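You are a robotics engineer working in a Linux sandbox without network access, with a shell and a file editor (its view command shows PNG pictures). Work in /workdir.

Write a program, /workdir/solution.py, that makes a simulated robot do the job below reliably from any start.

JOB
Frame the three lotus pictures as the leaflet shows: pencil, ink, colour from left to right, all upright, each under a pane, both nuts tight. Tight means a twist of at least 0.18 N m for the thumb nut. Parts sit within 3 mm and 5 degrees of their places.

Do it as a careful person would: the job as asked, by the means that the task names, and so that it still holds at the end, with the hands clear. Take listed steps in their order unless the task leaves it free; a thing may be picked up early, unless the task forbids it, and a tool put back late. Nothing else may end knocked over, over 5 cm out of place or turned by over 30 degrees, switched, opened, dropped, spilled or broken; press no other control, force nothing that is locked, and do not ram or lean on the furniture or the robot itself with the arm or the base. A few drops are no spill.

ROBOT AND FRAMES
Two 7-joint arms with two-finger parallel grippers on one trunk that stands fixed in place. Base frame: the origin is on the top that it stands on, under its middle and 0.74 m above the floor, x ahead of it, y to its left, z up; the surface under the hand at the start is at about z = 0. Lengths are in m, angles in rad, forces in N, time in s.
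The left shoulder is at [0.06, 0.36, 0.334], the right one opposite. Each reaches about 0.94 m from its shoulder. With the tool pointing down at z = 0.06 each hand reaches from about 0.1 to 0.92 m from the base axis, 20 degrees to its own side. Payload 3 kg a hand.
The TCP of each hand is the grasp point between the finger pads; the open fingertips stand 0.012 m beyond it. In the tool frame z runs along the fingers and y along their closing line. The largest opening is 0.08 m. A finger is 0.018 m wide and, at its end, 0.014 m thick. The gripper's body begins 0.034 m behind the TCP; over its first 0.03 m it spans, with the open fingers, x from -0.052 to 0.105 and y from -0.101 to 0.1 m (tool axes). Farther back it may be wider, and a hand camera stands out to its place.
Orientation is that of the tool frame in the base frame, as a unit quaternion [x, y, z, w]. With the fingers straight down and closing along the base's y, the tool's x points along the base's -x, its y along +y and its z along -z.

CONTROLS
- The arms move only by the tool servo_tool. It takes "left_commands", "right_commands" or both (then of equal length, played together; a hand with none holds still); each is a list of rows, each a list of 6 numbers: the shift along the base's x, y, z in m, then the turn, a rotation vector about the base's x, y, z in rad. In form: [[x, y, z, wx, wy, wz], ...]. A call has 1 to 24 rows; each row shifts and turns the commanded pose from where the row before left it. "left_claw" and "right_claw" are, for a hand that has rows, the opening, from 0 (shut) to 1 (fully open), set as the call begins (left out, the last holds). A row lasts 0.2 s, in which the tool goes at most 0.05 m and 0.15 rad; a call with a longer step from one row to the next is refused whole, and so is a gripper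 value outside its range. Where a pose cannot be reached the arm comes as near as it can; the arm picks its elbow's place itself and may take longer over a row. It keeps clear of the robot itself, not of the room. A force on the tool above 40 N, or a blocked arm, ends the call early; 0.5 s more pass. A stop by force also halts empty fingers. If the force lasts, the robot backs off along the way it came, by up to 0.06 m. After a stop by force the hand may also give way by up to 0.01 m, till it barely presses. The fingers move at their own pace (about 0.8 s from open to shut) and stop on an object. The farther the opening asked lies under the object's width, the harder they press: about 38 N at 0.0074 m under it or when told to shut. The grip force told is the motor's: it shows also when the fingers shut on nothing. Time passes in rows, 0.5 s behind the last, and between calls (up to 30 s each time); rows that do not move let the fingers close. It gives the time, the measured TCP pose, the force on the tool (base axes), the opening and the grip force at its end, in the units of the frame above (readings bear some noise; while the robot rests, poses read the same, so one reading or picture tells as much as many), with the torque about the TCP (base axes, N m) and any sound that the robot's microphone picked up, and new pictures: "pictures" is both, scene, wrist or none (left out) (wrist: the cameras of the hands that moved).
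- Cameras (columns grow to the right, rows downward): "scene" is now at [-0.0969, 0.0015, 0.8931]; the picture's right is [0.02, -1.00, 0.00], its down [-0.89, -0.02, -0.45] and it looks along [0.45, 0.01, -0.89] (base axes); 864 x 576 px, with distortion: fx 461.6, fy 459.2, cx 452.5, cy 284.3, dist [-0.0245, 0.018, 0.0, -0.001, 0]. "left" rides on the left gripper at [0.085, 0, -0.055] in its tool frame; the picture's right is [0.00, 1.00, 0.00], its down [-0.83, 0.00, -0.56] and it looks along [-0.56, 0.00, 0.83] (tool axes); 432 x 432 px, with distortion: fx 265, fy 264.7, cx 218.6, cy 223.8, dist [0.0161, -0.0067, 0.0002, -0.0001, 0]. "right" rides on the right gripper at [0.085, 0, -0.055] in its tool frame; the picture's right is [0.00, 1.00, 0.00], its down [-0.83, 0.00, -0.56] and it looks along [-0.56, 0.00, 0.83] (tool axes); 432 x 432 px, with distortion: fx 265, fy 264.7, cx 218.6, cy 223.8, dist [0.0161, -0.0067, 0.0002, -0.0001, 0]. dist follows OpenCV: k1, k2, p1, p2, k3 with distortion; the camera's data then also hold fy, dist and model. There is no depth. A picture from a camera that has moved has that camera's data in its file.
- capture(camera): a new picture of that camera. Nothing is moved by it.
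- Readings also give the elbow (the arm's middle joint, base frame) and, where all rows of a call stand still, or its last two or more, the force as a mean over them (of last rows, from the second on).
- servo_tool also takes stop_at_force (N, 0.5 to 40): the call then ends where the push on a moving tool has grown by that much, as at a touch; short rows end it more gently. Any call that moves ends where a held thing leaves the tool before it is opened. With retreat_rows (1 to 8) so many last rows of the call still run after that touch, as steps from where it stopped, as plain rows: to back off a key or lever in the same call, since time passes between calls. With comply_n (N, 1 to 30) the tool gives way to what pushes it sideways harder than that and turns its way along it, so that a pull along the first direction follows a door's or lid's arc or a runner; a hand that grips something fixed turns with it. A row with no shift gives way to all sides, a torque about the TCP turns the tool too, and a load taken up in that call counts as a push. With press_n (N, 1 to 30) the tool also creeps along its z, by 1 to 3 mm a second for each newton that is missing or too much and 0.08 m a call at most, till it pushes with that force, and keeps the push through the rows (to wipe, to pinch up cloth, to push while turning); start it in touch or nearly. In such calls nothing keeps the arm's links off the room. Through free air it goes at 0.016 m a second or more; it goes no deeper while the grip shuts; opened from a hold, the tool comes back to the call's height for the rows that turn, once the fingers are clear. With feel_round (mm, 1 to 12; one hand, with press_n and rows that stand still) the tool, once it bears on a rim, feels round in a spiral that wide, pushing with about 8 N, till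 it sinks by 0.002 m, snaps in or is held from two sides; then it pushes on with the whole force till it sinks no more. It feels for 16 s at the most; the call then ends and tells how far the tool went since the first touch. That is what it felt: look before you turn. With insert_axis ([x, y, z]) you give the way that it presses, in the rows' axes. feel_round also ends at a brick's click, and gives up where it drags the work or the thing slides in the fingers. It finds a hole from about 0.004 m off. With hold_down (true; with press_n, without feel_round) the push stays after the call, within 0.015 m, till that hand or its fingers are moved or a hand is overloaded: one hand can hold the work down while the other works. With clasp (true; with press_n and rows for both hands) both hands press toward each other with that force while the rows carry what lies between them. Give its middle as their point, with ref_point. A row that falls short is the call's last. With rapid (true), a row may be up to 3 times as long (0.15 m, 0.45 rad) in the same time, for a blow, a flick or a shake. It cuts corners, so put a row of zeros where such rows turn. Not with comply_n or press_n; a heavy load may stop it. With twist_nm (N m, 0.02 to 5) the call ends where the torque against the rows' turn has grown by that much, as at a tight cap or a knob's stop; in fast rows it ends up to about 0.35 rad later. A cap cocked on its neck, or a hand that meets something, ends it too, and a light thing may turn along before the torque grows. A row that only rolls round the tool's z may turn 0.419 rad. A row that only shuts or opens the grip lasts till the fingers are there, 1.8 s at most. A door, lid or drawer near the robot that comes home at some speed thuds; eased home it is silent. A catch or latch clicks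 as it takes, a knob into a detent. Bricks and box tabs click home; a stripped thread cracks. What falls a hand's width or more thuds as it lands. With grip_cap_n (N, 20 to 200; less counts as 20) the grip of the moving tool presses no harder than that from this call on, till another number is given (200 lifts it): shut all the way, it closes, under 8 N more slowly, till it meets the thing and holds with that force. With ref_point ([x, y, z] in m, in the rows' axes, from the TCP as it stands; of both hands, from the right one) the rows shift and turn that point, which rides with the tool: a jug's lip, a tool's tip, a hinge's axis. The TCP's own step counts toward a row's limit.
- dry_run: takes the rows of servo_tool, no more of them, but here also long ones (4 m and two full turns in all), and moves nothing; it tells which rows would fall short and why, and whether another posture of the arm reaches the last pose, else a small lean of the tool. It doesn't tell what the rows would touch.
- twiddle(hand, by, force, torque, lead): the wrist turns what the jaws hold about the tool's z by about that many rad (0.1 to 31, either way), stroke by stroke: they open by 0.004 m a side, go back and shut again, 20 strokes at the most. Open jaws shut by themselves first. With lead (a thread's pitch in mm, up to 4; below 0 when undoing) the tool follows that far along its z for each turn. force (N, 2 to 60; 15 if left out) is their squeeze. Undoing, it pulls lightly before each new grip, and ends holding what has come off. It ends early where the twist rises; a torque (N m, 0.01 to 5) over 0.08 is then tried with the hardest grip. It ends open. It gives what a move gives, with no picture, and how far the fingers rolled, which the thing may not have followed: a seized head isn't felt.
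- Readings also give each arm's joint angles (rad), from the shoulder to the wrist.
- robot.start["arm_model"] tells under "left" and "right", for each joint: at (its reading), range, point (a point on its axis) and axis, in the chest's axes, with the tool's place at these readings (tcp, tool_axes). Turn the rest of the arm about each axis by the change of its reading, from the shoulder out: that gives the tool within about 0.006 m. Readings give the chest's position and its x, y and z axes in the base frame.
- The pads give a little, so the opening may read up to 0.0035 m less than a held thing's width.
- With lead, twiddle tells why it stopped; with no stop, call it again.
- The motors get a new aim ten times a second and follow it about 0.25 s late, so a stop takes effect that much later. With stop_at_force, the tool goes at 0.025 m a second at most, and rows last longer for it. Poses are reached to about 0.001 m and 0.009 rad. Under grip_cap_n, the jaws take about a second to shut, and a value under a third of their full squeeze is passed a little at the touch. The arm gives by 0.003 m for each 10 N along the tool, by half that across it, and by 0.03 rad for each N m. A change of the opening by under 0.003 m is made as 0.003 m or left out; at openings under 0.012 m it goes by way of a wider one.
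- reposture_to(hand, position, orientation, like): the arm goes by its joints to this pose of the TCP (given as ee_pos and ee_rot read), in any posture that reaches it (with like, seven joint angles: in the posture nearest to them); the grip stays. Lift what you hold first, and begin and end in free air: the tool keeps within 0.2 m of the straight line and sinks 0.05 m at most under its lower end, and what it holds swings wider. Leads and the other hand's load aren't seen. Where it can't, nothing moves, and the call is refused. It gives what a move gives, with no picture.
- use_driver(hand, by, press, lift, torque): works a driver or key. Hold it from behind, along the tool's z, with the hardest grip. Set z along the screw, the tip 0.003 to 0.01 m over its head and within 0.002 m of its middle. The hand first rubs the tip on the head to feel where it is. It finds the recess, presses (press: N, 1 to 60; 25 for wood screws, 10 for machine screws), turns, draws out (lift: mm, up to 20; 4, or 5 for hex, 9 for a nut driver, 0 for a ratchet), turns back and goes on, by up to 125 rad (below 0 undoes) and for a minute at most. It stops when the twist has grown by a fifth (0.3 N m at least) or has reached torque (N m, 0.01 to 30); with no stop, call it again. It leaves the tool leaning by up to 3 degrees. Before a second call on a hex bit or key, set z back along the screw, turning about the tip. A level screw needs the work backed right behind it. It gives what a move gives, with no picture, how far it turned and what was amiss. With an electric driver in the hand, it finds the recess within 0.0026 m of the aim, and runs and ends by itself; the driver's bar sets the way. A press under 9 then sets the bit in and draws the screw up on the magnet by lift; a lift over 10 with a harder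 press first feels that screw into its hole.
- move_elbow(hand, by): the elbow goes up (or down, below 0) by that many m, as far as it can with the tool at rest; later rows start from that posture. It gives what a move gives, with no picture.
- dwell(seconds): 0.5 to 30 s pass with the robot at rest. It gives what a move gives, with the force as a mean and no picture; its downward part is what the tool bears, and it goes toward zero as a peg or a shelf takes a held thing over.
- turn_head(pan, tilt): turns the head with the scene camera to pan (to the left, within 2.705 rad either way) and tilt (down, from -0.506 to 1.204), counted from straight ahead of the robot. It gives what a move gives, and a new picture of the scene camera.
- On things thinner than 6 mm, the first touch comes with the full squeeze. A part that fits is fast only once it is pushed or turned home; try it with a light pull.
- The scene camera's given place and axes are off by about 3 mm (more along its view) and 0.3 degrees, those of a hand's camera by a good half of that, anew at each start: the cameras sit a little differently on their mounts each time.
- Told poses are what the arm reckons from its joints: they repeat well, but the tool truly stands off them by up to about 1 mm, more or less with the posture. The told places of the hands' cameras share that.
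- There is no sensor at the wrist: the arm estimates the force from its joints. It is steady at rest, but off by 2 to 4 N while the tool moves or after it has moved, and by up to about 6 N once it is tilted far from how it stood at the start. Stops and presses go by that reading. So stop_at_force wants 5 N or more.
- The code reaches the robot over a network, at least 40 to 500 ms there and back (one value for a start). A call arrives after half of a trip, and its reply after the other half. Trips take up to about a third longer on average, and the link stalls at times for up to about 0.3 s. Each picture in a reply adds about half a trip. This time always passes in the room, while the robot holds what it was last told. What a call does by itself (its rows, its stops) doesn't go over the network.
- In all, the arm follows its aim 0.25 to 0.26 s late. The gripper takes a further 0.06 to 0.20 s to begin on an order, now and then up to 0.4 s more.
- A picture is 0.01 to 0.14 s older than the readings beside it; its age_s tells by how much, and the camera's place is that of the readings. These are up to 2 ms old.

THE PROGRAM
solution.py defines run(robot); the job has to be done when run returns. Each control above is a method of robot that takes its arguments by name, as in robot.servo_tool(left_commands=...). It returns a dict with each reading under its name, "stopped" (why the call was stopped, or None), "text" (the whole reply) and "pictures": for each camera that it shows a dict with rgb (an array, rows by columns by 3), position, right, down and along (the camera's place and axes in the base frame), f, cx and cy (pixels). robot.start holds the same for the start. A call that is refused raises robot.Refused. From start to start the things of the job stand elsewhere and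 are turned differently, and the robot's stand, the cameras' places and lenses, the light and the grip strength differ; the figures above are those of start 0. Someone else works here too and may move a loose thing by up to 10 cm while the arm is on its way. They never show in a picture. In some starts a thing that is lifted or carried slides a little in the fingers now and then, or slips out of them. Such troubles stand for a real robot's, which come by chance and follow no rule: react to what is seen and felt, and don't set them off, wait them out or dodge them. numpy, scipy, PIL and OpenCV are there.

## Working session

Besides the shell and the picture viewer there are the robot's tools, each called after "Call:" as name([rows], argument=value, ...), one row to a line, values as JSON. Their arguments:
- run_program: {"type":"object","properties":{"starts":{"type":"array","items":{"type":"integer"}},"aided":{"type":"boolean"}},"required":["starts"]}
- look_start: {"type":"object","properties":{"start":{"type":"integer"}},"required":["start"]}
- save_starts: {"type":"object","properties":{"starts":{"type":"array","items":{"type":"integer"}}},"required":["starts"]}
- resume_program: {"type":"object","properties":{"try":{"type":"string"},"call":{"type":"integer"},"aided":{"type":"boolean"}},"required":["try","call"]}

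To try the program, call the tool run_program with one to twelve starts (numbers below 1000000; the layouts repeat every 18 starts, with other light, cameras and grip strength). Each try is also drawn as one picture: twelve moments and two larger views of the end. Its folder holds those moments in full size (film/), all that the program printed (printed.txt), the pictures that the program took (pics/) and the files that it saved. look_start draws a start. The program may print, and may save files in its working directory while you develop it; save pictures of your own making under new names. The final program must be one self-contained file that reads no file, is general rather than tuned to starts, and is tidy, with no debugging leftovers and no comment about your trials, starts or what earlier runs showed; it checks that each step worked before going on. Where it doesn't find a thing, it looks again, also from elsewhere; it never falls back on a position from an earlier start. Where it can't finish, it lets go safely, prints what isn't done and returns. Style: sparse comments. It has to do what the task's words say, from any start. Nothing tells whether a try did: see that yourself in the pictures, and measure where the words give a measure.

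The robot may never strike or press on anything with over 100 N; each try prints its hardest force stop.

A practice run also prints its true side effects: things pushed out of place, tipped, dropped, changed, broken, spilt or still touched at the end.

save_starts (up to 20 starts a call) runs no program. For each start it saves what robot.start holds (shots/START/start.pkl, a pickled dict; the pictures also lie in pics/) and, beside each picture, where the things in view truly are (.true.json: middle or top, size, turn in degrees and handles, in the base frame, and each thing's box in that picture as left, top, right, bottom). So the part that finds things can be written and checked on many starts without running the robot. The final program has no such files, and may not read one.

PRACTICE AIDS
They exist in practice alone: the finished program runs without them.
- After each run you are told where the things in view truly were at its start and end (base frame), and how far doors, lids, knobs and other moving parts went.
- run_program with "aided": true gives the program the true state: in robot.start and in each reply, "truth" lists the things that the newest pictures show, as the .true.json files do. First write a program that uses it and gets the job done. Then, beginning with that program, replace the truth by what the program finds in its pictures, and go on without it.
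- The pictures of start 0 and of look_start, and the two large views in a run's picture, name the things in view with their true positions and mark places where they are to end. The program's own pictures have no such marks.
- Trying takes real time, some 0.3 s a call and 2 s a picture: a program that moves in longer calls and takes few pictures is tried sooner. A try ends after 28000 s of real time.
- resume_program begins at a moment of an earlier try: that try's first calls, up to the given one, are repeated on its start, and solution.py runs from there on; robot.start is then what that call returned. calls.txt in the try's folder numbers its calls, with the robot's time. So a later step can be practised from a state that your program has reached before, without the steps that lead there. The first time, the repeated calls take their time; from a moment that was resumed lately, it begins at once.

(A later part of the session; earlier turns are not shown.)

View /workdir/pics/a.png

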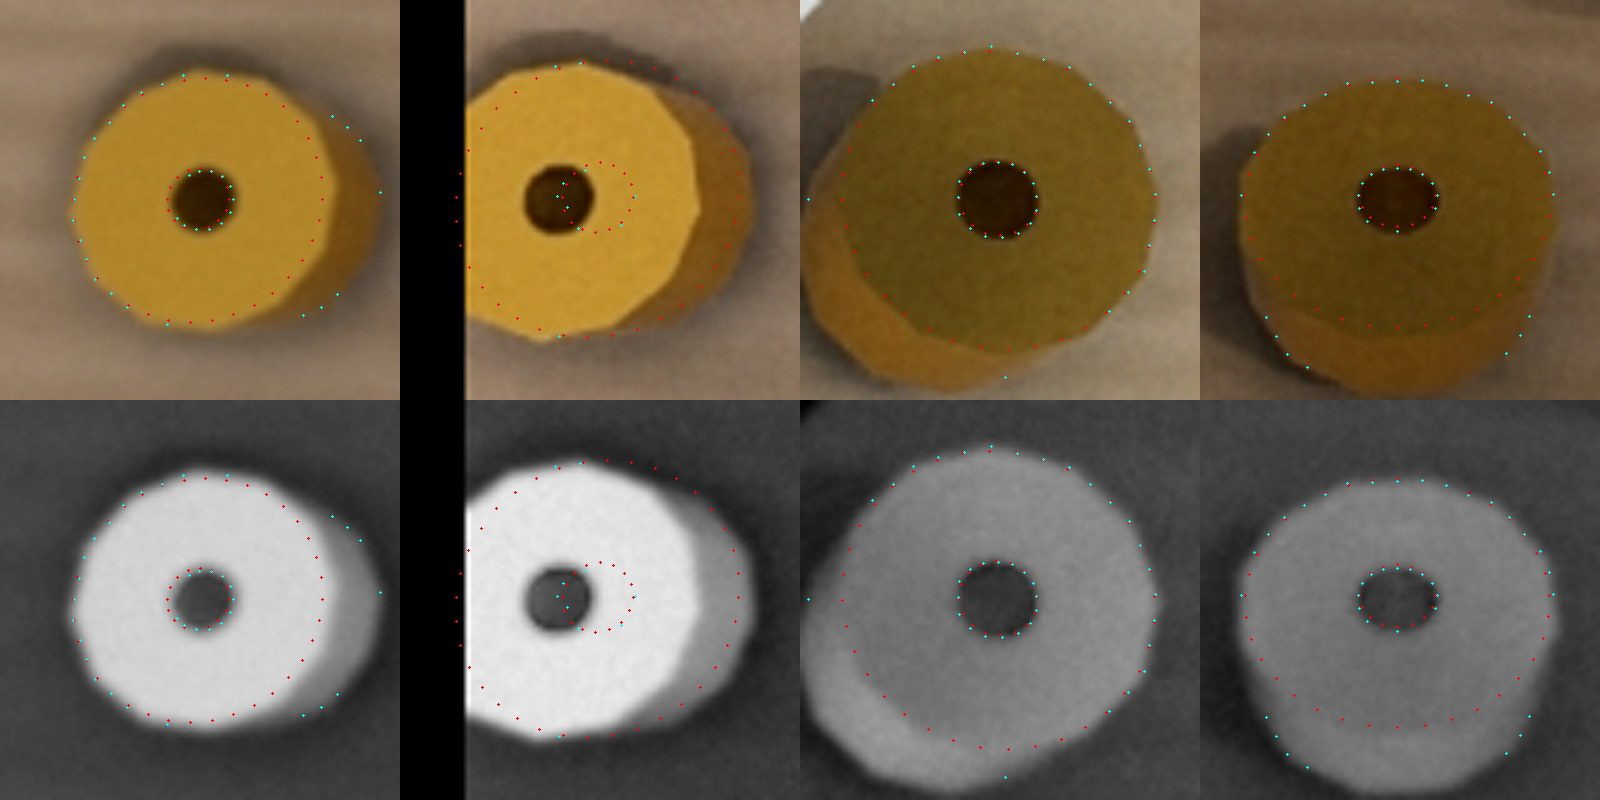

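```bash
cd /workdir && ls -la . src dev runs && cat src/10_head.py src/20_parts.py
```

```text
.:
total 40
drwxr-xr-x  8 agent agent 4096 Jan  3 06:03 .
drwxr-xr-x 22 root  root  4096 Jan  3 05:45 ..
drwxr-xr-x  2 agent agent 4096 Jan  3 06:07 dev
drwxr-xr-x  2 agent agent 4096 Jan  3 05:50 pics
drwxr-xr-x  8 agent agent 4096 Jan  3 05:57 runs
drwxr-xr-x 20 agent agent 4096 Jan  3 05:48 shots
-rw-r--r--  1 agent agent 4503 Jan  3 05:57 solution.py
drwxr-xr-x  2 agent agent 4096 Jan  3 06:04 src
drwxr-xr-x  3 agent agent 4096 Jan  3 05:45 start0

dev:
total 52
drwxr-xr-x 2 agent agent 4096 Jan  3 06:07 .
drwxr-xr-x 8 agent agent 4096 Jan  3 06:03 ..
-rw-r--r-- 1 agent agent 1963 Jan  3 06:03 ba.py
-rw-r--r-- 1 agent agent 1904 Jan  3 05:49 base.py
-rw-r--r-- 1 agent agent 1773 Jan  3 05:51 geo.py
-rw-r--r-- 1 agent agent 1814 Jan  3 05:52 kin.py
-rw-r--r-- 1 agent agent  927 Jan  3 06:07 lib.py
-rw-r--r-- 1 agent agent  605 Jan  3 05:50 mont.py
-rw-r--r-- 1 agent agent 1627 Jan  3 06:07 t_fit.py
-rw-r--r-- 1 agent agent  829 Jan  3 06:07 t_nut.py
-rw-r--r-- 1 agent agent  817 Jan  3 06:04 t_scene.py
-rw-r--r-- 1 agent agent 4805 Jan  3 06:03 vis0.py

runs:
total 32
drwxr-xr-x 8 agent agent 4096 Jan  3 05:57 .
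drwxr-xr-x 8 agent agent 4096 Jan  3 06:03 ..
drwxr-xr-x 4 agent agent 4096 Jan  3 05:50 002_start2
drwxr-xr-x 3 agent agent 4096 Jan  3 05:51 003_start7
drwxr-xr-x 4 agent agent 4096 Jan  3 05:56 004_start12
drwxr-xr-x 4 agent agent 4096 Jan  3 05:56 004_start14
drwxr-xr-x 4 agent agent 4096 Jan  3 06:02 005_start12
drwxr-xr-x 4 agent agent 4096 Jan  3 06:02 005_start14

src:
total 28
drwxr-xr-x 2 agent agent 4096 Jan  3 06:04 .
drwxr-xr-x 8 agent agent 4096 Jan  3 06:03 ..
-rw-r--r-- 1 agent agent 1566 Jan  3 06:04 10_head.py
-rw-r--r-- 1 agent agent 4051 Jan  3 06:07 20_parts.py
-rw-r--r-- 1 agent agent 8926 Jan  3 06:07 30_view.py
"""Frames three lotus pictures: pictures, panes, frame front, two thumb nuts."""
from dataclasses import dataclass

import cv2
import numpy as np
from scipy.ndimage import gaussian_filter1d
from scipy.optimize import least_squares
from scipy.spatial.transform import Rotation

inv, norm = np.linalg.inv, np.linalg.norm


# ---------------------------------------------------------------- poses

def pose(p=(0, 0, 0), w=(0, 0, 0)):
    T = np.eye(4)
    T[:3, :3] = cv2.Rodrigues(np.array(w, float))[0]
    T[:3, 3] = p
    return T


def flat(x=0.0, y=0.0, z=0.0, yaw=0.0):
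    return pose((x, y, z), (0, 0, yaw))


def from_six(v):
    return pose(v[:3], v[3:6])


def rotvec(T):
    return Rotation.from_matrix(T[:3, :3]).as_rotvec()


def six(T):
    return np.r_[T[:3, 3], rotvec(T)]


def between(A, B):
    """Shift and turn, in base axes, that lead from pose A to pose B."""
    return np.r_[B[:3, 3] - A[:3, 3], rotvec(B @ inv(A))]


def moved(T, step):
    out = pose(w=step[3:]) @ T
    out[:3, 3] = T[:3, 3] + step[:3]
    return out


def apply(T, points):
    return np.asarray(points, float) @ T[:3, :3].T + T[:3, 3]


def raised(T, dz):
    return flat(z=dz) @ T


def yaw_of(T):
    return float(np.arctan2(-T[0, 1], T[1, 1]))


def tilt_of(T):
    return float(np.arccos(np.clip(T[2, 2], -1, 1)))


def level(T, z=None):
    return flat(T[0, 3], T[1, 3], T[2, 3] if z is None else z, yaw_of(T))


def apart(A, B):
    return float(norm(A[:2, 3] - B[:2, 3]))


def wrap(angle, period=2 * np.pi):
    return (angle + period / 2) % period - period / 2
# ---------------------------------------------------------------- the kit
# A part's frame sits in the middle of its top face: x up the picture, y to its left.

BOARD_TOP, RIB_TOP = 0.008, 0.015
POCKET_Y = {"pencil": 0.08, "ink": 0.0, "colour": -0.08}
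POCKET_HALF, POCKET_DEPTH, WALL, FINGER_GAP = (0.0408, 0.0283), 0.007, 0.003, 0.016
WINDOW_HALF = (0.036, 0.0235)
STUD_Y, STUD_RADIUS, STUD_LENGTH = 0.132, 0.003, 0.022

# Weights on the logarithms of red, green and blue.
LIGHT, RED, GREEN, BLUE, PAPER, BRASS = (0, 1, 0), (1, -1, 0), (-1, 1, 0), (-1, 0, 1), (-0.4, 0, 1), (0.3, 0.7, -1)


def outline(corners, sign=1, depth=0.0, z=0.0, step=0.006, trim=0.001):
    """Edge pieces round an anticlockwise polygon.

    A row holds middle (3), half length (3), outward normal (3), the sign of
    inside minus outside, and the depth of the side face below.
    """
    rows = []
    for a, b in zip(corners, corners[1:] + corners[:1]):
        a, b = np.array([*a, z]), np.array([*b, z])
        along, length = (b - a) / norm(b - a), norm(b - a) - 2 * trim
        n = max(1, round(length / step))
        for i in range(n):
            middle = a + along * (trim + length * (i + 0.5) / n)
            rows.append([*middle, *(along * length / n / 2), along[1], -along[0], 0, sign, depth])
    return np.array(rows)


def oblong(hx, hy, y=0.0, **style):
    return outline([(hx, y - hy), (hx, y + hy), (-hx, y + hy), (-hx, y - hy)], **style)


def circle(radius, n, x=0.0, y=0.0, sign=1, depth=0.0, z=0.0):
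    angles = np.arange(n) * 2 * np.pi / n
    half = radius * 1.2 / n
    return np.array([[x + radius * c, y + radius * s, z, -s * half, c * half, 0, c, s, 0, sign, depth]
                     for c, s in zip(np.cos(angles), np.sin(angles))])


def pocket_walls(grow=0.0, **style):
    ix, iy = np.array(POCKET_HALF) - grow
    ox, oy = np.array(POCKET_HALF) + WALL + grow
    g = FINGER_GAP
    bracket = [(g, -oy), (ox, -oy), (ox, oy), (g, oy), (g, iy), (ix, iy), (ix, -iy), (g, -iy)]
    return np.vstack([outline([(s * a, y + s * b) for a, b in bracket], **style)
                      for y in POCKET_Y.values() for s in (1, -1)])


@dataclass(eq=False)
class Kind:
    name: str
    half: tuple
    thick: float
    top: float          # height of the top face where the part is laid out
    period: float       # turn after which its outline repeats
    rough: list         # (colour weights, least contrast, edges) for the search
    colour: tuple       # colour weights and edges for the fit
    edges: np.ndarray
    solid: bool = False  # side faces look like the top, so the silhouette counts


BOARD = Kind("board", (0.16, 0.4), BOARD_TOP, BOARD_TOP, np.pi,
             [(BLUE, 0.06, oblong(0.16, 0.4, step=0.02))], BLUE, oblong(0.16, 0.4, step=0.02))
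BACK = Kind("back", (0.0625, 0.15), 0.019, BOARD_TOP + 0.019, np.pi,
            [(LIGHT, 0.15, pocket_walls(0.0012, step=0.02)), (RED, 0.1, oblong(0.0625, 0.15, step=0.02))],
            LIGHT, pocket_walls(depth=POCKET_DEPTH))
FRONT = Kind("front", (0.0625, 0.15), 0.010, RIB_TOP + 0.010, np.pi,
             [(RED, 0.1, np.vstack([oblong(0.0625, 0.15, step=0.02)]
                                   + [oblong(*WINDOW_HALF, y, sign=-1, step=0.012) for y in POCKET_Y.values()]))],
             LIGHT, np.vstack([circle(0.0022, 8, s * 0.047, i * 0.015) for s in (1, -1) for i in range(-9, 10)]
                              + [circle(0.0035, 12, 0, s * STUD_Y, sign=-1) for s in (1, -1)]))
PICTURE = Kind("picture", (0.04, 0.0275), 0.004, RIB_TOP + 0.004, np.pi,
               [(PAPER, 0.15, oblong(0.04, 0.0275, step=0.008))], PAPER, oblong(0.04, 0.0275, depth=0.004))
PANE = Kind("pane", (0.04, 0.0275), 0.003, RIB_TOP + 0.003, np.pi,
            [(GREEN, 0.04, oblong(0.04, 0.0275, step=0.005))], GREEN, oblong(0.04, 0.0275, depth=0.003), True)
NUT = Kind("nut", (0.013, 0.013), 0.013, BOARD_TOP + 0.013, np.pi / 6,
           [(BRASS, 0.25, circle(0.013, 24, z=-0.005))], BRASS,
           np.vstack([circle(0.0128, 36, depth=0.013), circle(0.0032, 16, sign=-1)]), True)
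```

```bash
cd /workdir && cat src/30_view.py && cat dev/lib.py
```

```text
# ---------------------------------------------------------------- seeing

CELL = 0.002


class View:
    """One picture with the pose of its camera."""

    def __init__(self, picture, mount_error=np.eye(4)):
        self.lens = picture
        self.rgb = picture["rgb"].astype(np.float32)
        self.log = np.log(self.rgb + 12)
        u, _, vt = np.linalg.svd(np.array([picture[k] for k in ("right", "down", "along")], float).T)
        self.told = pose(picture["position"])
        self.told[:3, :3] = u @ vt
        self.T = self.told @ mount_error
        self.free = np.zeros(self.rgb.shape[:2], np.uint8)
        self.free[2:-2, 2:-2] = 1

    def project(self, points):
        lens = self.lens
        q = (np.asarray(points, float) - self.T[:3, 3]) @ self.T[:3, :3]
        depth = np.maximum(q[..., 2], 1e-3)
        x, y = q[..., 0] / depth, q[..., 1] / depth
        r = np.minimum(x * x + y * y, 2.5)
        k1, k2, p1, p2, k3 = lens.get("dist", np.zeros(5))
        gain = 1 + r * (k1 + r * (k2 + r * k3))
        u = x * gain + 2 * p1 * x * y + p2 * (r + 2 * x * x)
        v = y * gain + 2 * p2 * x * y + p1 * (r + 2 * y * y)
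        return np.stack([lens["f"] * u + lens["cx"], lens.get("fy", lens["f"]) * v + lens["cy"]], -1)

    def hide(self, points):
        pixels = np.clip(self.project(points), -3000, 3000).round().astype(np.int32)
        cv2.fillConvexPoly(self.free, cv2.convexHull(pixels), 0)

    def sample(self, image, pixels):
        pixels = pixels.astype(np.float32)
        return (cv2.remap(image, pixels, None, cv2.INTER_LINEAR, borderMode=cv2.BORDER_REPLICATE),
                cv2.remap(self.free, pixels, None, cv2.INTER_NEAREST) > 0)

    def plan(self, T, hx, hy, cell=CELL):
        """Log colours on the xy plane of T, indexed [x, y], and where they are in sight."""
        nx, ny = round(hx / cell), round(hy / cell)
        x, y = np.meshgrid(np.arange(-nx, nx + 1) * cell, np.arange(-ny, ny + 1) * cell, indexing="ij")
        blur = 0.4 * cell * self.lens["f"] / norm(self.T[:3, 3] - T[:3, 3])
        image = cv2.GaussianBlur(self.log, (0, 0), blur) if blur > 0.5 else self.log
        return self.sample(image, self.project(apply(T, np.stack([x, y, 0 * x], -1))))

    def search(self, kind, around, span, turn=np.pi, count=1):
        """Best matches of a level part within span of a pose, as (score, pose)."""
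        radius = norm(kind.half)
        pad = int(radius / CELL) + 8
        base = flat(*around[:3, 3])
        colours, seen = self.plan(base, span[0] + pad * CELL, span[1] + pad * CELL)
        seen = cv2.erode(seen.astype(np.float32), np.ones((3, 3), np.uint8))
        nx, ny = seen.shape[0] - 2 * pad, seen.shape[1] - 2 * pad
        sight = around[:3, 3] - self.T[:3, 3]
        layers = []
        for weights, contrast, edges in kind.rough:
            gx, gy = np.gradient(cv2.GaussianBlur(colours @ np.float32(weights), (0, 0), 0.8))
            scale = seen / np.sqrt(gx * gx + gy * gy + (contrast / 3) ** 2)
            layers.append((gx * scale, gy * scale, edges))
        step = min(0.004 / radius, 0.1)
        n = 0 if kind is NUT else int(np.ceil(min(turn, kind.period / 2) / step))
        best, best_yaw = np.full((nx, ny), -1, np.float32), np.zeros((nx, ny))
        total = sum(len(edges) for _, _, edges in layers)
        for yaw in yaw_of(around) + np.arange(-n, n + 1) * step:
            R = flat(yaw=yaw)[:2, :2]
            score, weight = np.zeros((2, nx, ny), np.float32)
            for gx, gy, edges in layers:
                spots = edges[:, :2] @ R.T - edges[:, 2:3] * sight[:2] / sight[2]
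                cells = np.clip(np.round(spots / CELL).astype(int) + pad, 0, 2 * pad)
                for (i, j), (a, b) in zip(cells.tolist(), (edges[:, 6:8] @ R.T * edges[:, 9:10]).tolist()):
                    window = np.s_[i:i + nx, j:j + ny]
                    score -= a * gx[window] + b * gy[window]
                    weight += seen[window]
            score /= np.maximum(weight, 0.6 * total)
            best_yaw[score > best] = yaw
            best = np.maximum(best, score)
        found, r = [], int(min(kind.half) / CELL)
        for _ in range(count):
            i, j = np.unravel_index(best.argmax(), best.shape)
            found.append((float(best[i, j]), base @ flat((i - nx // 2) * CELL, (j - ny // 2) * CELL, 0, best_yaw[i, j])))
            best[max(0, i - r):i + r + 1, max(0, j - r):j + r + 1] = -1
        return found

    def find_edges(self, kind, T, edges, reach):
        """Where the picture shows each edge piece, within reach pixels of where T puts it."""
        def pixel(points):
            return self.project(apply(T, points))

        points = edges[:, :3].copy()
        at = pixel(points)
        along = pixel(points + edges[:, 3:6]) - at
        normal = along[:, ::-1] * [1, -1] / (norm(along, axis=1)[:, None] + 1e-9)
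        normal *= np.sign(((pixel(points + 1e-3 * edges[:, 6:9]) - at) * normal).sum(1))[:, None]
        lower = points - edges[:, 10:11] * [0, 0, 1]
        side = ((pixel(lower) - at) * normal).sum(1)
        merged = (side > 0) & ((side < 2) | kind.solid)
        points[merged] += (lower - points)[merged] * (1 if kind.solid else 0.5)
        at = pixel(points)
        offsets = np.arange(-reach - 2, reach + 2.1, 0.5)
        grid = (at[:, None, None] + np.linspace(-0.85, 0.85, 9)[:, None, None] * along[:, None, None]
                + offsets[:, None] * normal[:, None, None])
        image = (self.log if kind is PANE else self.rgb) @ np.float32(kind.colour)
        values, free = self.sample(image, grid.reshape(len(at), -1, 2))
        seen = free.all(1) & ((side <= 0) | merged | (side > 2 * reach))
        profile = values.reshape(len(at), 9, -1).mean(1)
        slope = -2 * edges[:, 9:10] * gaussian_filter1d(profile, 2 if kind is PANE else 1.2, order=1, mode="nearest")
        before, here, after = slope[:, 3:-5], slope[:, 4:-4], slope[:, 5:-3]
        usual = max(np.median(here[seen].max(1)), 1e-6) if seen.any() else 1.0
        merit = np.minimum(here / usual, 1) - 0.25 * (offsets[4:-4] / reach) ** 2
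        merit[(here <= before) | (here < after) | (here < 0.3 * usual)] = -1
        pick = np.arange(len(at)), merit.argmax(1)
        a, b, c = before[pick], here[pick], after[pick]
        shift = offsets[4:-4][pick[1]] + 0.25 * (a - c) / np.minimum(a - 2 * b + c, -1e-9)
        found = seen & (merit[pick] > 0)
        return (points[found], (at + normal * shift[:, None])[found], normal[found]), found, seen

    def misfit(self, T, marks):
        points, at, normal = marks
        return ((self.project(apply(T, points)) - at) * normal).sum(1)

    def fit(self, kind, guess, spread, edges=None, reaches=(6, 4, 2, 2)):
        """Pose that lays the part's edges on those of the picture; spread weighs the guess."""
        edges = kind.edges if edges is None else edges
        T, trust = guess, 1 / np.array(spread) ** 2
        for reach in reaches:
            marks, found, seen = self.find_edges(kind, T, edges, reach)
            for i in range(5):
                error = self.misfit(T, marks)
                J = np.stack([self.misfit(T @ from_six(e), marks) - error for e in np.eye(6) * 1e-5], 1) * 1e5
                weight = 2 / (1 + (error / max(0.8, reach * 0.6 ** i)) ** 2) ** 2
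                pull = J.T @ (weight * error) + trust * six(inv(guess) @ T)
                T = T @ from_six(-np.linalg.solve(J.T @ (J * weight[:, None]) + np.diag(trust), pull))
        close = np.abs(self.misfit(T, marks)) < 1
        facing = edges[:, 6:8] ** 2
        support = facing[found][close].sum(0) / np.maximum(facing[seen].sum(0), 6)
        return Fit(T, float(support.min()), tuple(m[close] for m in marks))

    def contrast(self, kind, T):
        """Log colour just inside the part's outline minus that just outside, piece by piece."""
        edges = kind.rough[0][2]
        steps = np.array([-0.006, -0.0045, -0.003, 0.003, 0.0045, 0.006])[:, None, None]
        values, free = self.sample(self.log, self.project(apply(T, edges[:, :3] + steps * edges[:, 6:9])))
        return (values[:3].mean(0) - values[3:].mean(0))[free.all(0)]

    def read_picture(self, T):
        """Which lotus picture lies at T, and its pose with x toward the sun."""
        colours, seen = self.plan(T, 0.035, 0.023, 0.001)
        grey = np.exp(colours.mean(2))
        paper = cv2.morphologyEx(cv2.GaussianBlur(grey, (0, 0), 0.8), cv2.MORPH_CLOSE, np.ones((9, 9)))
        lines = (1 - grey / paper) * seen
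        if lines[50:, 33:].sum() > lines[:21, :14].sum():
            T = T @ flat(yaw=np.pi)
        hue, ink = (colours @ np.float32(BLUE))[seen].std(), lines[seen].mean()
        self.debug = hue, ink, lines[50:, 33:].mean(), lines[:21, :14].mean()  # DEV
        return "colour" if hue > 0.2 else "ink" if ink > 0.034 else "pencil", T


@dataclass
class Fit:
    T: np.ndarray
    support: float
    marks: tuple
import glob, json, pickle, time
exec('\n\n'.join(open(f).read() for f in sorted(glob.glob('/workdir/src/[0-9]*.py'))))
np.set_printoptions(precision=2, suppress=True, linewidth=200)
NAMES = {'frame back': BACK, 'frame front': FRONT, 'pencil picture': PICTURE, 'ink picture': PICTURE, 'colour picture': PICTURE, 'acrylic pane': PANE, 'thumb nut': NUT, 'framing board': BOARD}
def draw(v,k,f,r=45,sc=5,edges=None,img=None):
    c=v.project(f.T[:3,3]).round().astype(int)
    im=cv2.copyMakeBorder((v.rgb if img is None else img).clip(0,255).astype(np.uint8),*[r+300]*4,0)[c[1]+300:c[1]+300+2*r,c[0]+300:c[0]+300+2*r]
    im=cv2.resize(im,None,fx=sc,fy=sc,interpolation=cv2.INTER_CUBIC)
    for P,col in ((v.project(apply(f.T,(k.edges if edges is None else edges)[:,:3])),(255,0,0)),(f.marks[1],(0,255,255))):
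        for p in P: cv2.circle(im,tuple(((p-c+r+.5)*sc-.5).round().astype(int)),1,col,-1)
    return im[::-1,::-1,::-1]
```

```bash
cd /workdir && cat dev/base.py dev/kin.py dev/ba.py && cat solution.py
```

```text
import numpy as np, cv2, pickle
from scipy.spatial.transform import Rotation as Rot

DOWN = Rot.from_quat([0, 1, 0, 0])

def tool(yaw=0.0, pitch=0.0):
    return Rot.from_euler('z', yaw) * Rot.from_euler('y', pitch) * DOWN

class Bot:
    def __init__(s, robot):
        s.r = robot; s.last = robot.start; s.n = 0
    def pose(s, h):
        return np.array(s.last[h + '_ee_pos']), Rot.from_quat(s.last[h + '_ee_rot'])
    def rows(s, h, way, step=0.045, turn=0.14):
        p, R = s.pose(h); out = []
        for q, Q in way:
            q = np.array(q, float); Q = R if Q is None else Q
            d = q - p; w = (Q * R.inv()).as_rotvec()
            n = max(1, int(np.ceil(max(np.linalg.norm(d) / step, np.linalg.norm(w) / turn))))
            out += [list(map(float, np.r_[d, w] / n))] * n
            p, R = q, Q
        return out
    def go(s, h, *way, claw=None, step=0.045, turn=0.14, still=0, **kw):
        rows = s.rows(h, way, step, turn) + [[0.0] * 6] * still
        for i in range(0, len(rows), 24):
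            a = {h + '_commands': rows[i:i + 24]}
            if claw is not None: a[h + '_claw'] = claw
            s.last = s.r.servo_tool(**a, **kw)
            if s.last['stopped']: break
        s.say(h)
        return s.last
    def say(s, h, tag=''):
        l = s.last
        print(tag, h, 't', l['time_s'], l[h + '_ee_pos'], 'F', l[h + '_ft_force'], 'T', l[h + '_ft_torque'], 'w', l[h + '_width'], l[h + '_grip_force'], l['stopped'])
    def snap(s, cam, name):
        r = s.r.capture(camera=cam); p = r['pictures'][cam]
        pickle.dump({k: v for k, v in r.items()}, open(name + '.pkl', 'wb'))
        cv2.imwrite(name + '.png', p['rgb'][..., ::-1])
        return r
    def view(s, h, target, dist, yaw=0.0, pitch=0.0):
        R = tool(yaw, pitch)
        cam = np.array(target) - dist * R.apply([-0.5625, 0, 0.8268])
        return cam - R.apply([0.085, 0, -0.055]), R
import numpy as np
from scipy.spatial.transform import Rotation as Rot
import cv2
def rot(v): return cv2.Rodrigues(np.asarray(v,float))[0]
def rotvec(R): return Rot.from_matrix(R).as_rotvec()
class Kin:
    def __init__(s, m, chest):
        s.at=np.array(m['at']); s.lo,s.hi=np.array(m['range']).T
        s.pt=np.array(m['point'])+chest; s.ax=np.array(m['axis']); s.ax/=np.linalg.norm(s.ax,axis=1)[:,None]
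        s.tcp=np.array(m['tcp'])+chest; s.T=np.array(m['tool_axes']).T
    def fk(s,q):
        R=np.eye(3); t=np.zeros(3); P=[];A=[]
        for p,a,d in zip(s.pt,s.ax,q-s.at):
            P.append(R@p+t);A.append(R@a)
            S=rot(a*d); t=t+R@(p-S@p); R=R@S
        return R@s.tcp+t,R@s.T,np.array(P),np.array(A)
    def ik(s,p,R,q,n=80):
        q=np.array(q,float)
        for i in range(n):
            x,Q,P,A=s.fk(q)
            e=np.r_[p-x,0.3*rotvec(R@Q.T)]
            J=np.vstack([np.cross(A,x-P).T,0.3*A.T])
            g=np.maximum(0,0.35-(q-s.lo))-np.maximum(0,0.35-(s.hi-q)); g[2]-=0.05*q[2]; g[4]-=0.02*q[4]
            W=np.linalg.solve(J@J.T+1e-5*np.eye(6),J).T
            d=W@e+3*(g-W@(J@g))
            q=q+d*min(1,0.3/np.abs(d).max())
        return q,np.linalg.norm(e),np.minimum(q-s.lo,s.hi-q).min(),P
if __name__=='__main__':
    import pickle
    from base import tool
    np.set_printoptions(precision=2,suppress=True)
    st=pickle.load(open('../shots/0/start.pkl','rb'))
    k=Kin(st['arm_model']['left'],np.array(st['chest position']))
    for p in [(0.222,0.353),(0.27,0.4),(0.227,0.248),(0.4,0.245),(0.23,0.16),(0.23,0),(0.23,-0.2),(0.309,0.343),(0.33,0.36),(0.25,0.22),(0.32,-0.36)]:
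        for pitch in (0,0.3,0.5):
            q,e,m,P=k.ik(np.r_[p,0.022],tool(0,pitch).as_matrix(),[0,0,0,2.5,0,0.7,0])
            print(p,pitch,q,'err %.4f margin %.2f'%(e,m),P[3])
from vis0 import *
from scipy.optimize import least_squares
np.set_printoptions(precision=2,suppress=True,linewidth=200)
gb=np.array([0.04075,0.02825,0.003,0.016]); gf=np.array([0.047,0.0023,0.132,0.0036])
fb=lambda g:backmodel(*g[:3],0.08,g[3]); ff=lambda g:frontmodel(g[0],0.015,*g[1:])
EB=fb(gb);EF=ff(gf);DB=np.array([(fb(gb+e)-EB)/1e-6 for e in np.eye(4)*1e-6]);DF=np.array([(ff(gf+e)-EF)/1e-6 for e in np.eye(4)*1e-6])
for run,B,F in (('004_start12',(0.266,0.035,0.005),(0.431,0.035,0.005)),('004_start14',(0.251,0.076,-0.005),(0.416,0.075,-0.005))):
  for h in ('left','right'):
    obs=[]
    for i in range(14):
        v=View(pickle.load(open(f'../runs/{run}/{h}{i:02d}.pkl','rb')),h)
        E=backmodel() if i<10 else frontmodel()
        T0=flat(B[0],B[1],0.027,B[2]) if i<10 else flat(F[0],F[1],0.025,F[2])
        T,(P,uv,n,ok,r,seen)=fit(v,v.rgb[...,1].copy(),T0,E,[.01,.01,.003,.02,.02,.05],(5,4,3,2))
        if 0: print(i,six(T)*1e3,ok.sum(),seen.sum(),'%.2f'%np.median(np.abs(r)))
        obs.append((v,T,uv,n,ok,i<10))
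    def res(x):
        out=[]; Eb=EB+np.tensordot(x[18:22]-gb,DB,1); Ef=EF+np.tensordot(x[22:26]-gf,DF,1)
        for v,T,uv,n,ok,isb in obs:
            v.T=v.told@pose(x[:3],x[3:6]); O=pose(x[6:9],x[9:12]) if isb else pose(x[12:15],x[15:18])
            P=(Eb[:,:3]*x[26] if isb else Ef[:,:3]*x[27])
            out.append(((v.proj(apply(O,P))-uv)*n).sum(1)[ok])
        return np.concatenate(out)
    x0=np.r_[np.zeros(6),B[:2],.027,0,0,0,F[:2],.025,0,0,0,0.04075,0.02825,0.003,0.016,0.047,0.0023,0.132,0.0036,1,1]
    s=least_squares(res,x0,loss='soft_l1',f_scale=0.4,x_scale=0.001); x=s.x*1e3
    print(run,h,'cam',x[:6],'\n  back',x[6:12],'front',x[12:18],'\n  geo',x[18:],'res %.2f'%np.median(np.abs(s.fun)))
    C=pose(s.x[:3],s.x[3:6])
    D=np.array([six(v.told@C@inv(v.told)@T)*1e3-(x[6:12] if isb else x[12:18]) for v,T,uv,n,ok,isb in obs])
    print('  scatter',D.std(0),'mean',D[:10].mean(0),D[10:].mean(0))
import numpy as np, cv2, pickle
from scipy.spatial.transform import Rotation as Rot

DOWN = Rot.from_quat([0, 1, 0, 0])

def tool(yaw=0.0, pitch=0.0):
    return Rot.from_euler('z', yaw) * Rot.from_euler('y', pitch) * DOWN

class Bot:
    def __init__(s, robot):
        s.r = robot; s.last = robot.start; s.n = 0
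    def pose(s, h):
        return np.array(s.last[h + '_ee_pos']), Rot.from_quat(s.last[h + '_ee_rot'])
    def rows(s, h, way, step=0.045, turn=0.14):
        p, R = s.pose(h); out = []
        for q, Q in way:
            q = np.array(q, float); Q = R if Q is None else Q
            d = q - p; w = (Q * R.inv()).as_rotvec()
            n = max(1, int(np.ceil(max(np.linalg.norm(d) / step, np.linalg.norm(w) / turn))))
            out += [list(map(float, np.r_[d, w] / n))] * n
            p, R = q, Q
        return out
    def go(s, h, *way, claw=None, step=0.045, turn=0.14, still=0, **kw):
        rows = s.rows(h, way, step, turn) + [[0.0] * 6] * still
        for i in range(0, len(rows), 24):
            a = {h + '_commands': rows[i:i + 24]}
            if claw is not None: a[h + '_claw'] = claw
            s.last = s.r.servo_tool(**a, **kw)
            if s.last['stopped']: break
        s.say(h)
        return s.last
    def say(s, h, tag=''):
        l = s.last
        print(tag, h, 't', l['time_s'], l[h + '_ee_pos'], 'F', l[h + '_ft_force'], 'T', l[h + '_ft_torque'], 'w', l[h + '_width'], l[h + '_grip_force'], l['stopped'])
    def snap(s, cam, name):
        r = s.r.capture(camera=cam); p = r['pictures'][cam]
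        pickle.dump({k: v for k, v in r.items()}, open(name + '.pkl', 'wb'))
        cv2.imwrite(name + '.png', p['rgb'][..., ::-1])
        return r
    def view(s, h, target, dist, yaw=0.0, pitch=0.0):
        R = tool(yaw, pitch)
        cam = np.array(target) - dist * R.apply([-0.5625, 0, 0.8268])
        return cam - R.apply([0.085, 0, -0.055]), R

def run(robot):
    b = Bot(robot)
    rng = np.random.default_rng(0)
    np.set_printoptions(precision=2, suppress=True, linewidth=200)
    for h, s in (('left', 1), ('right', -1)):
        b.go(h, ([0.4, s*0.36, 0.33], None))
    h = 'left'
    for pitch, P in ((0.5, np.array([0.25, 0.1, 0.08])), (0.0, np.array([0.25, -0.1, 0.08]))):
        R = tool(0, pitch)
        b.last = robot.reposture_to(hand=h, position=list(P + [0, 0, 0.08]), orientation=list(R.as_quat()), like=[0.8, 0.3, 0, 2.5, 0.4, 0.7, 0.3])
        print(b.last['text'][:300])
        cmd = P + [0, 0, 0.08]
        def to(*pts, **kw):
            nonlocal cmd
            rows = []
            for p in pts:
                rows.append(list(p - cmd) + [0, 0, 0]); cmd = np.array(p)
            b.last = robot.servo_tool(left_commands=rows, **kw)
            return (b.pose(h)[0] - cmd) * 1e3, (b.pose(h)[1] * R.inv()).as_rotvec() * 1e3
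        to(P + [0, 0, 0.04], P)
        Z = np.array([0, 0, 0.001])
        def spiral(t, a, n):
            return [t + a * (1 - i / n) * np.array([np.cos(1.57 * i), np.sin(1.57 * i), 0.7 * np.cos(1.57 * i + 2.3)]) for i in range(n + 1)]
        S = {'one': lambda t: [t], 'still10': lambda t: [t] * 11,
             'slowdown1': lambda t: [t + k * Z for k in range(6, -1, -1)],
             'slowdown.4': lambda t: [t + 0.4 * k * Z for k in range(15, -1, -1)],
             'spiral2': lambda t: spiral(t, 0.002, 12),
             'spiral1.2': lambda t: spiral(t, 0.0012, 20)}
        for n, f in S.items():
            E = np.array([np.concatenate(to(*f(P + rng.uniform(-0.003, 0.003, 3)))) for i in range(10)])
            print(pitch, n, 'mean', E.mean(0), 'sd', E.std(0), 'max', np.abs(E).max(0))
        for rep in range(2):
            t = P + rng.uniform(-0.003, 0.003, 3)
            for k in range(8):
                print('descent', to(t - 2 * k * Z + Z, t - 2 * k * Z), b.last['left_ft_force'])
        for k in range(5):
            print('hold', to(*[cmd] * 10), b.last['left_ft_force'])
        to(P + [0, 0, 0.02], P + [0, 0, 0.06], P + [0, 0, 0.08])
    b.go(h, ([0.3, 0.35, 0.15], tool(0, 0.6)))
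    for pitch in (0.7, 0.6, 0.5, 0.3):
        for x in (0.27, 0.24, 0.22, 0.2, 0.18):
            p, R = b.pose(h)
            r = robot.dry_run(left_commands=[list(np.r_[[x, 0.353, 0.07] - p, (tool(0, pitch) * R.inv()).as_rotvec()]), [0, 0, -0.04, 0, 0, 0]])
            print(pitch, x, r['text'][:330].replace('\n', ' | '))
    print(r.keys())
    b.go(h, ([0.17, 0.35, 0.1], tool(0, 0.6)))
    print(b.last['text'][:500])
    b.go(h, ([0.35, 0.35, 0.15], tool(0, 0.6)))
```

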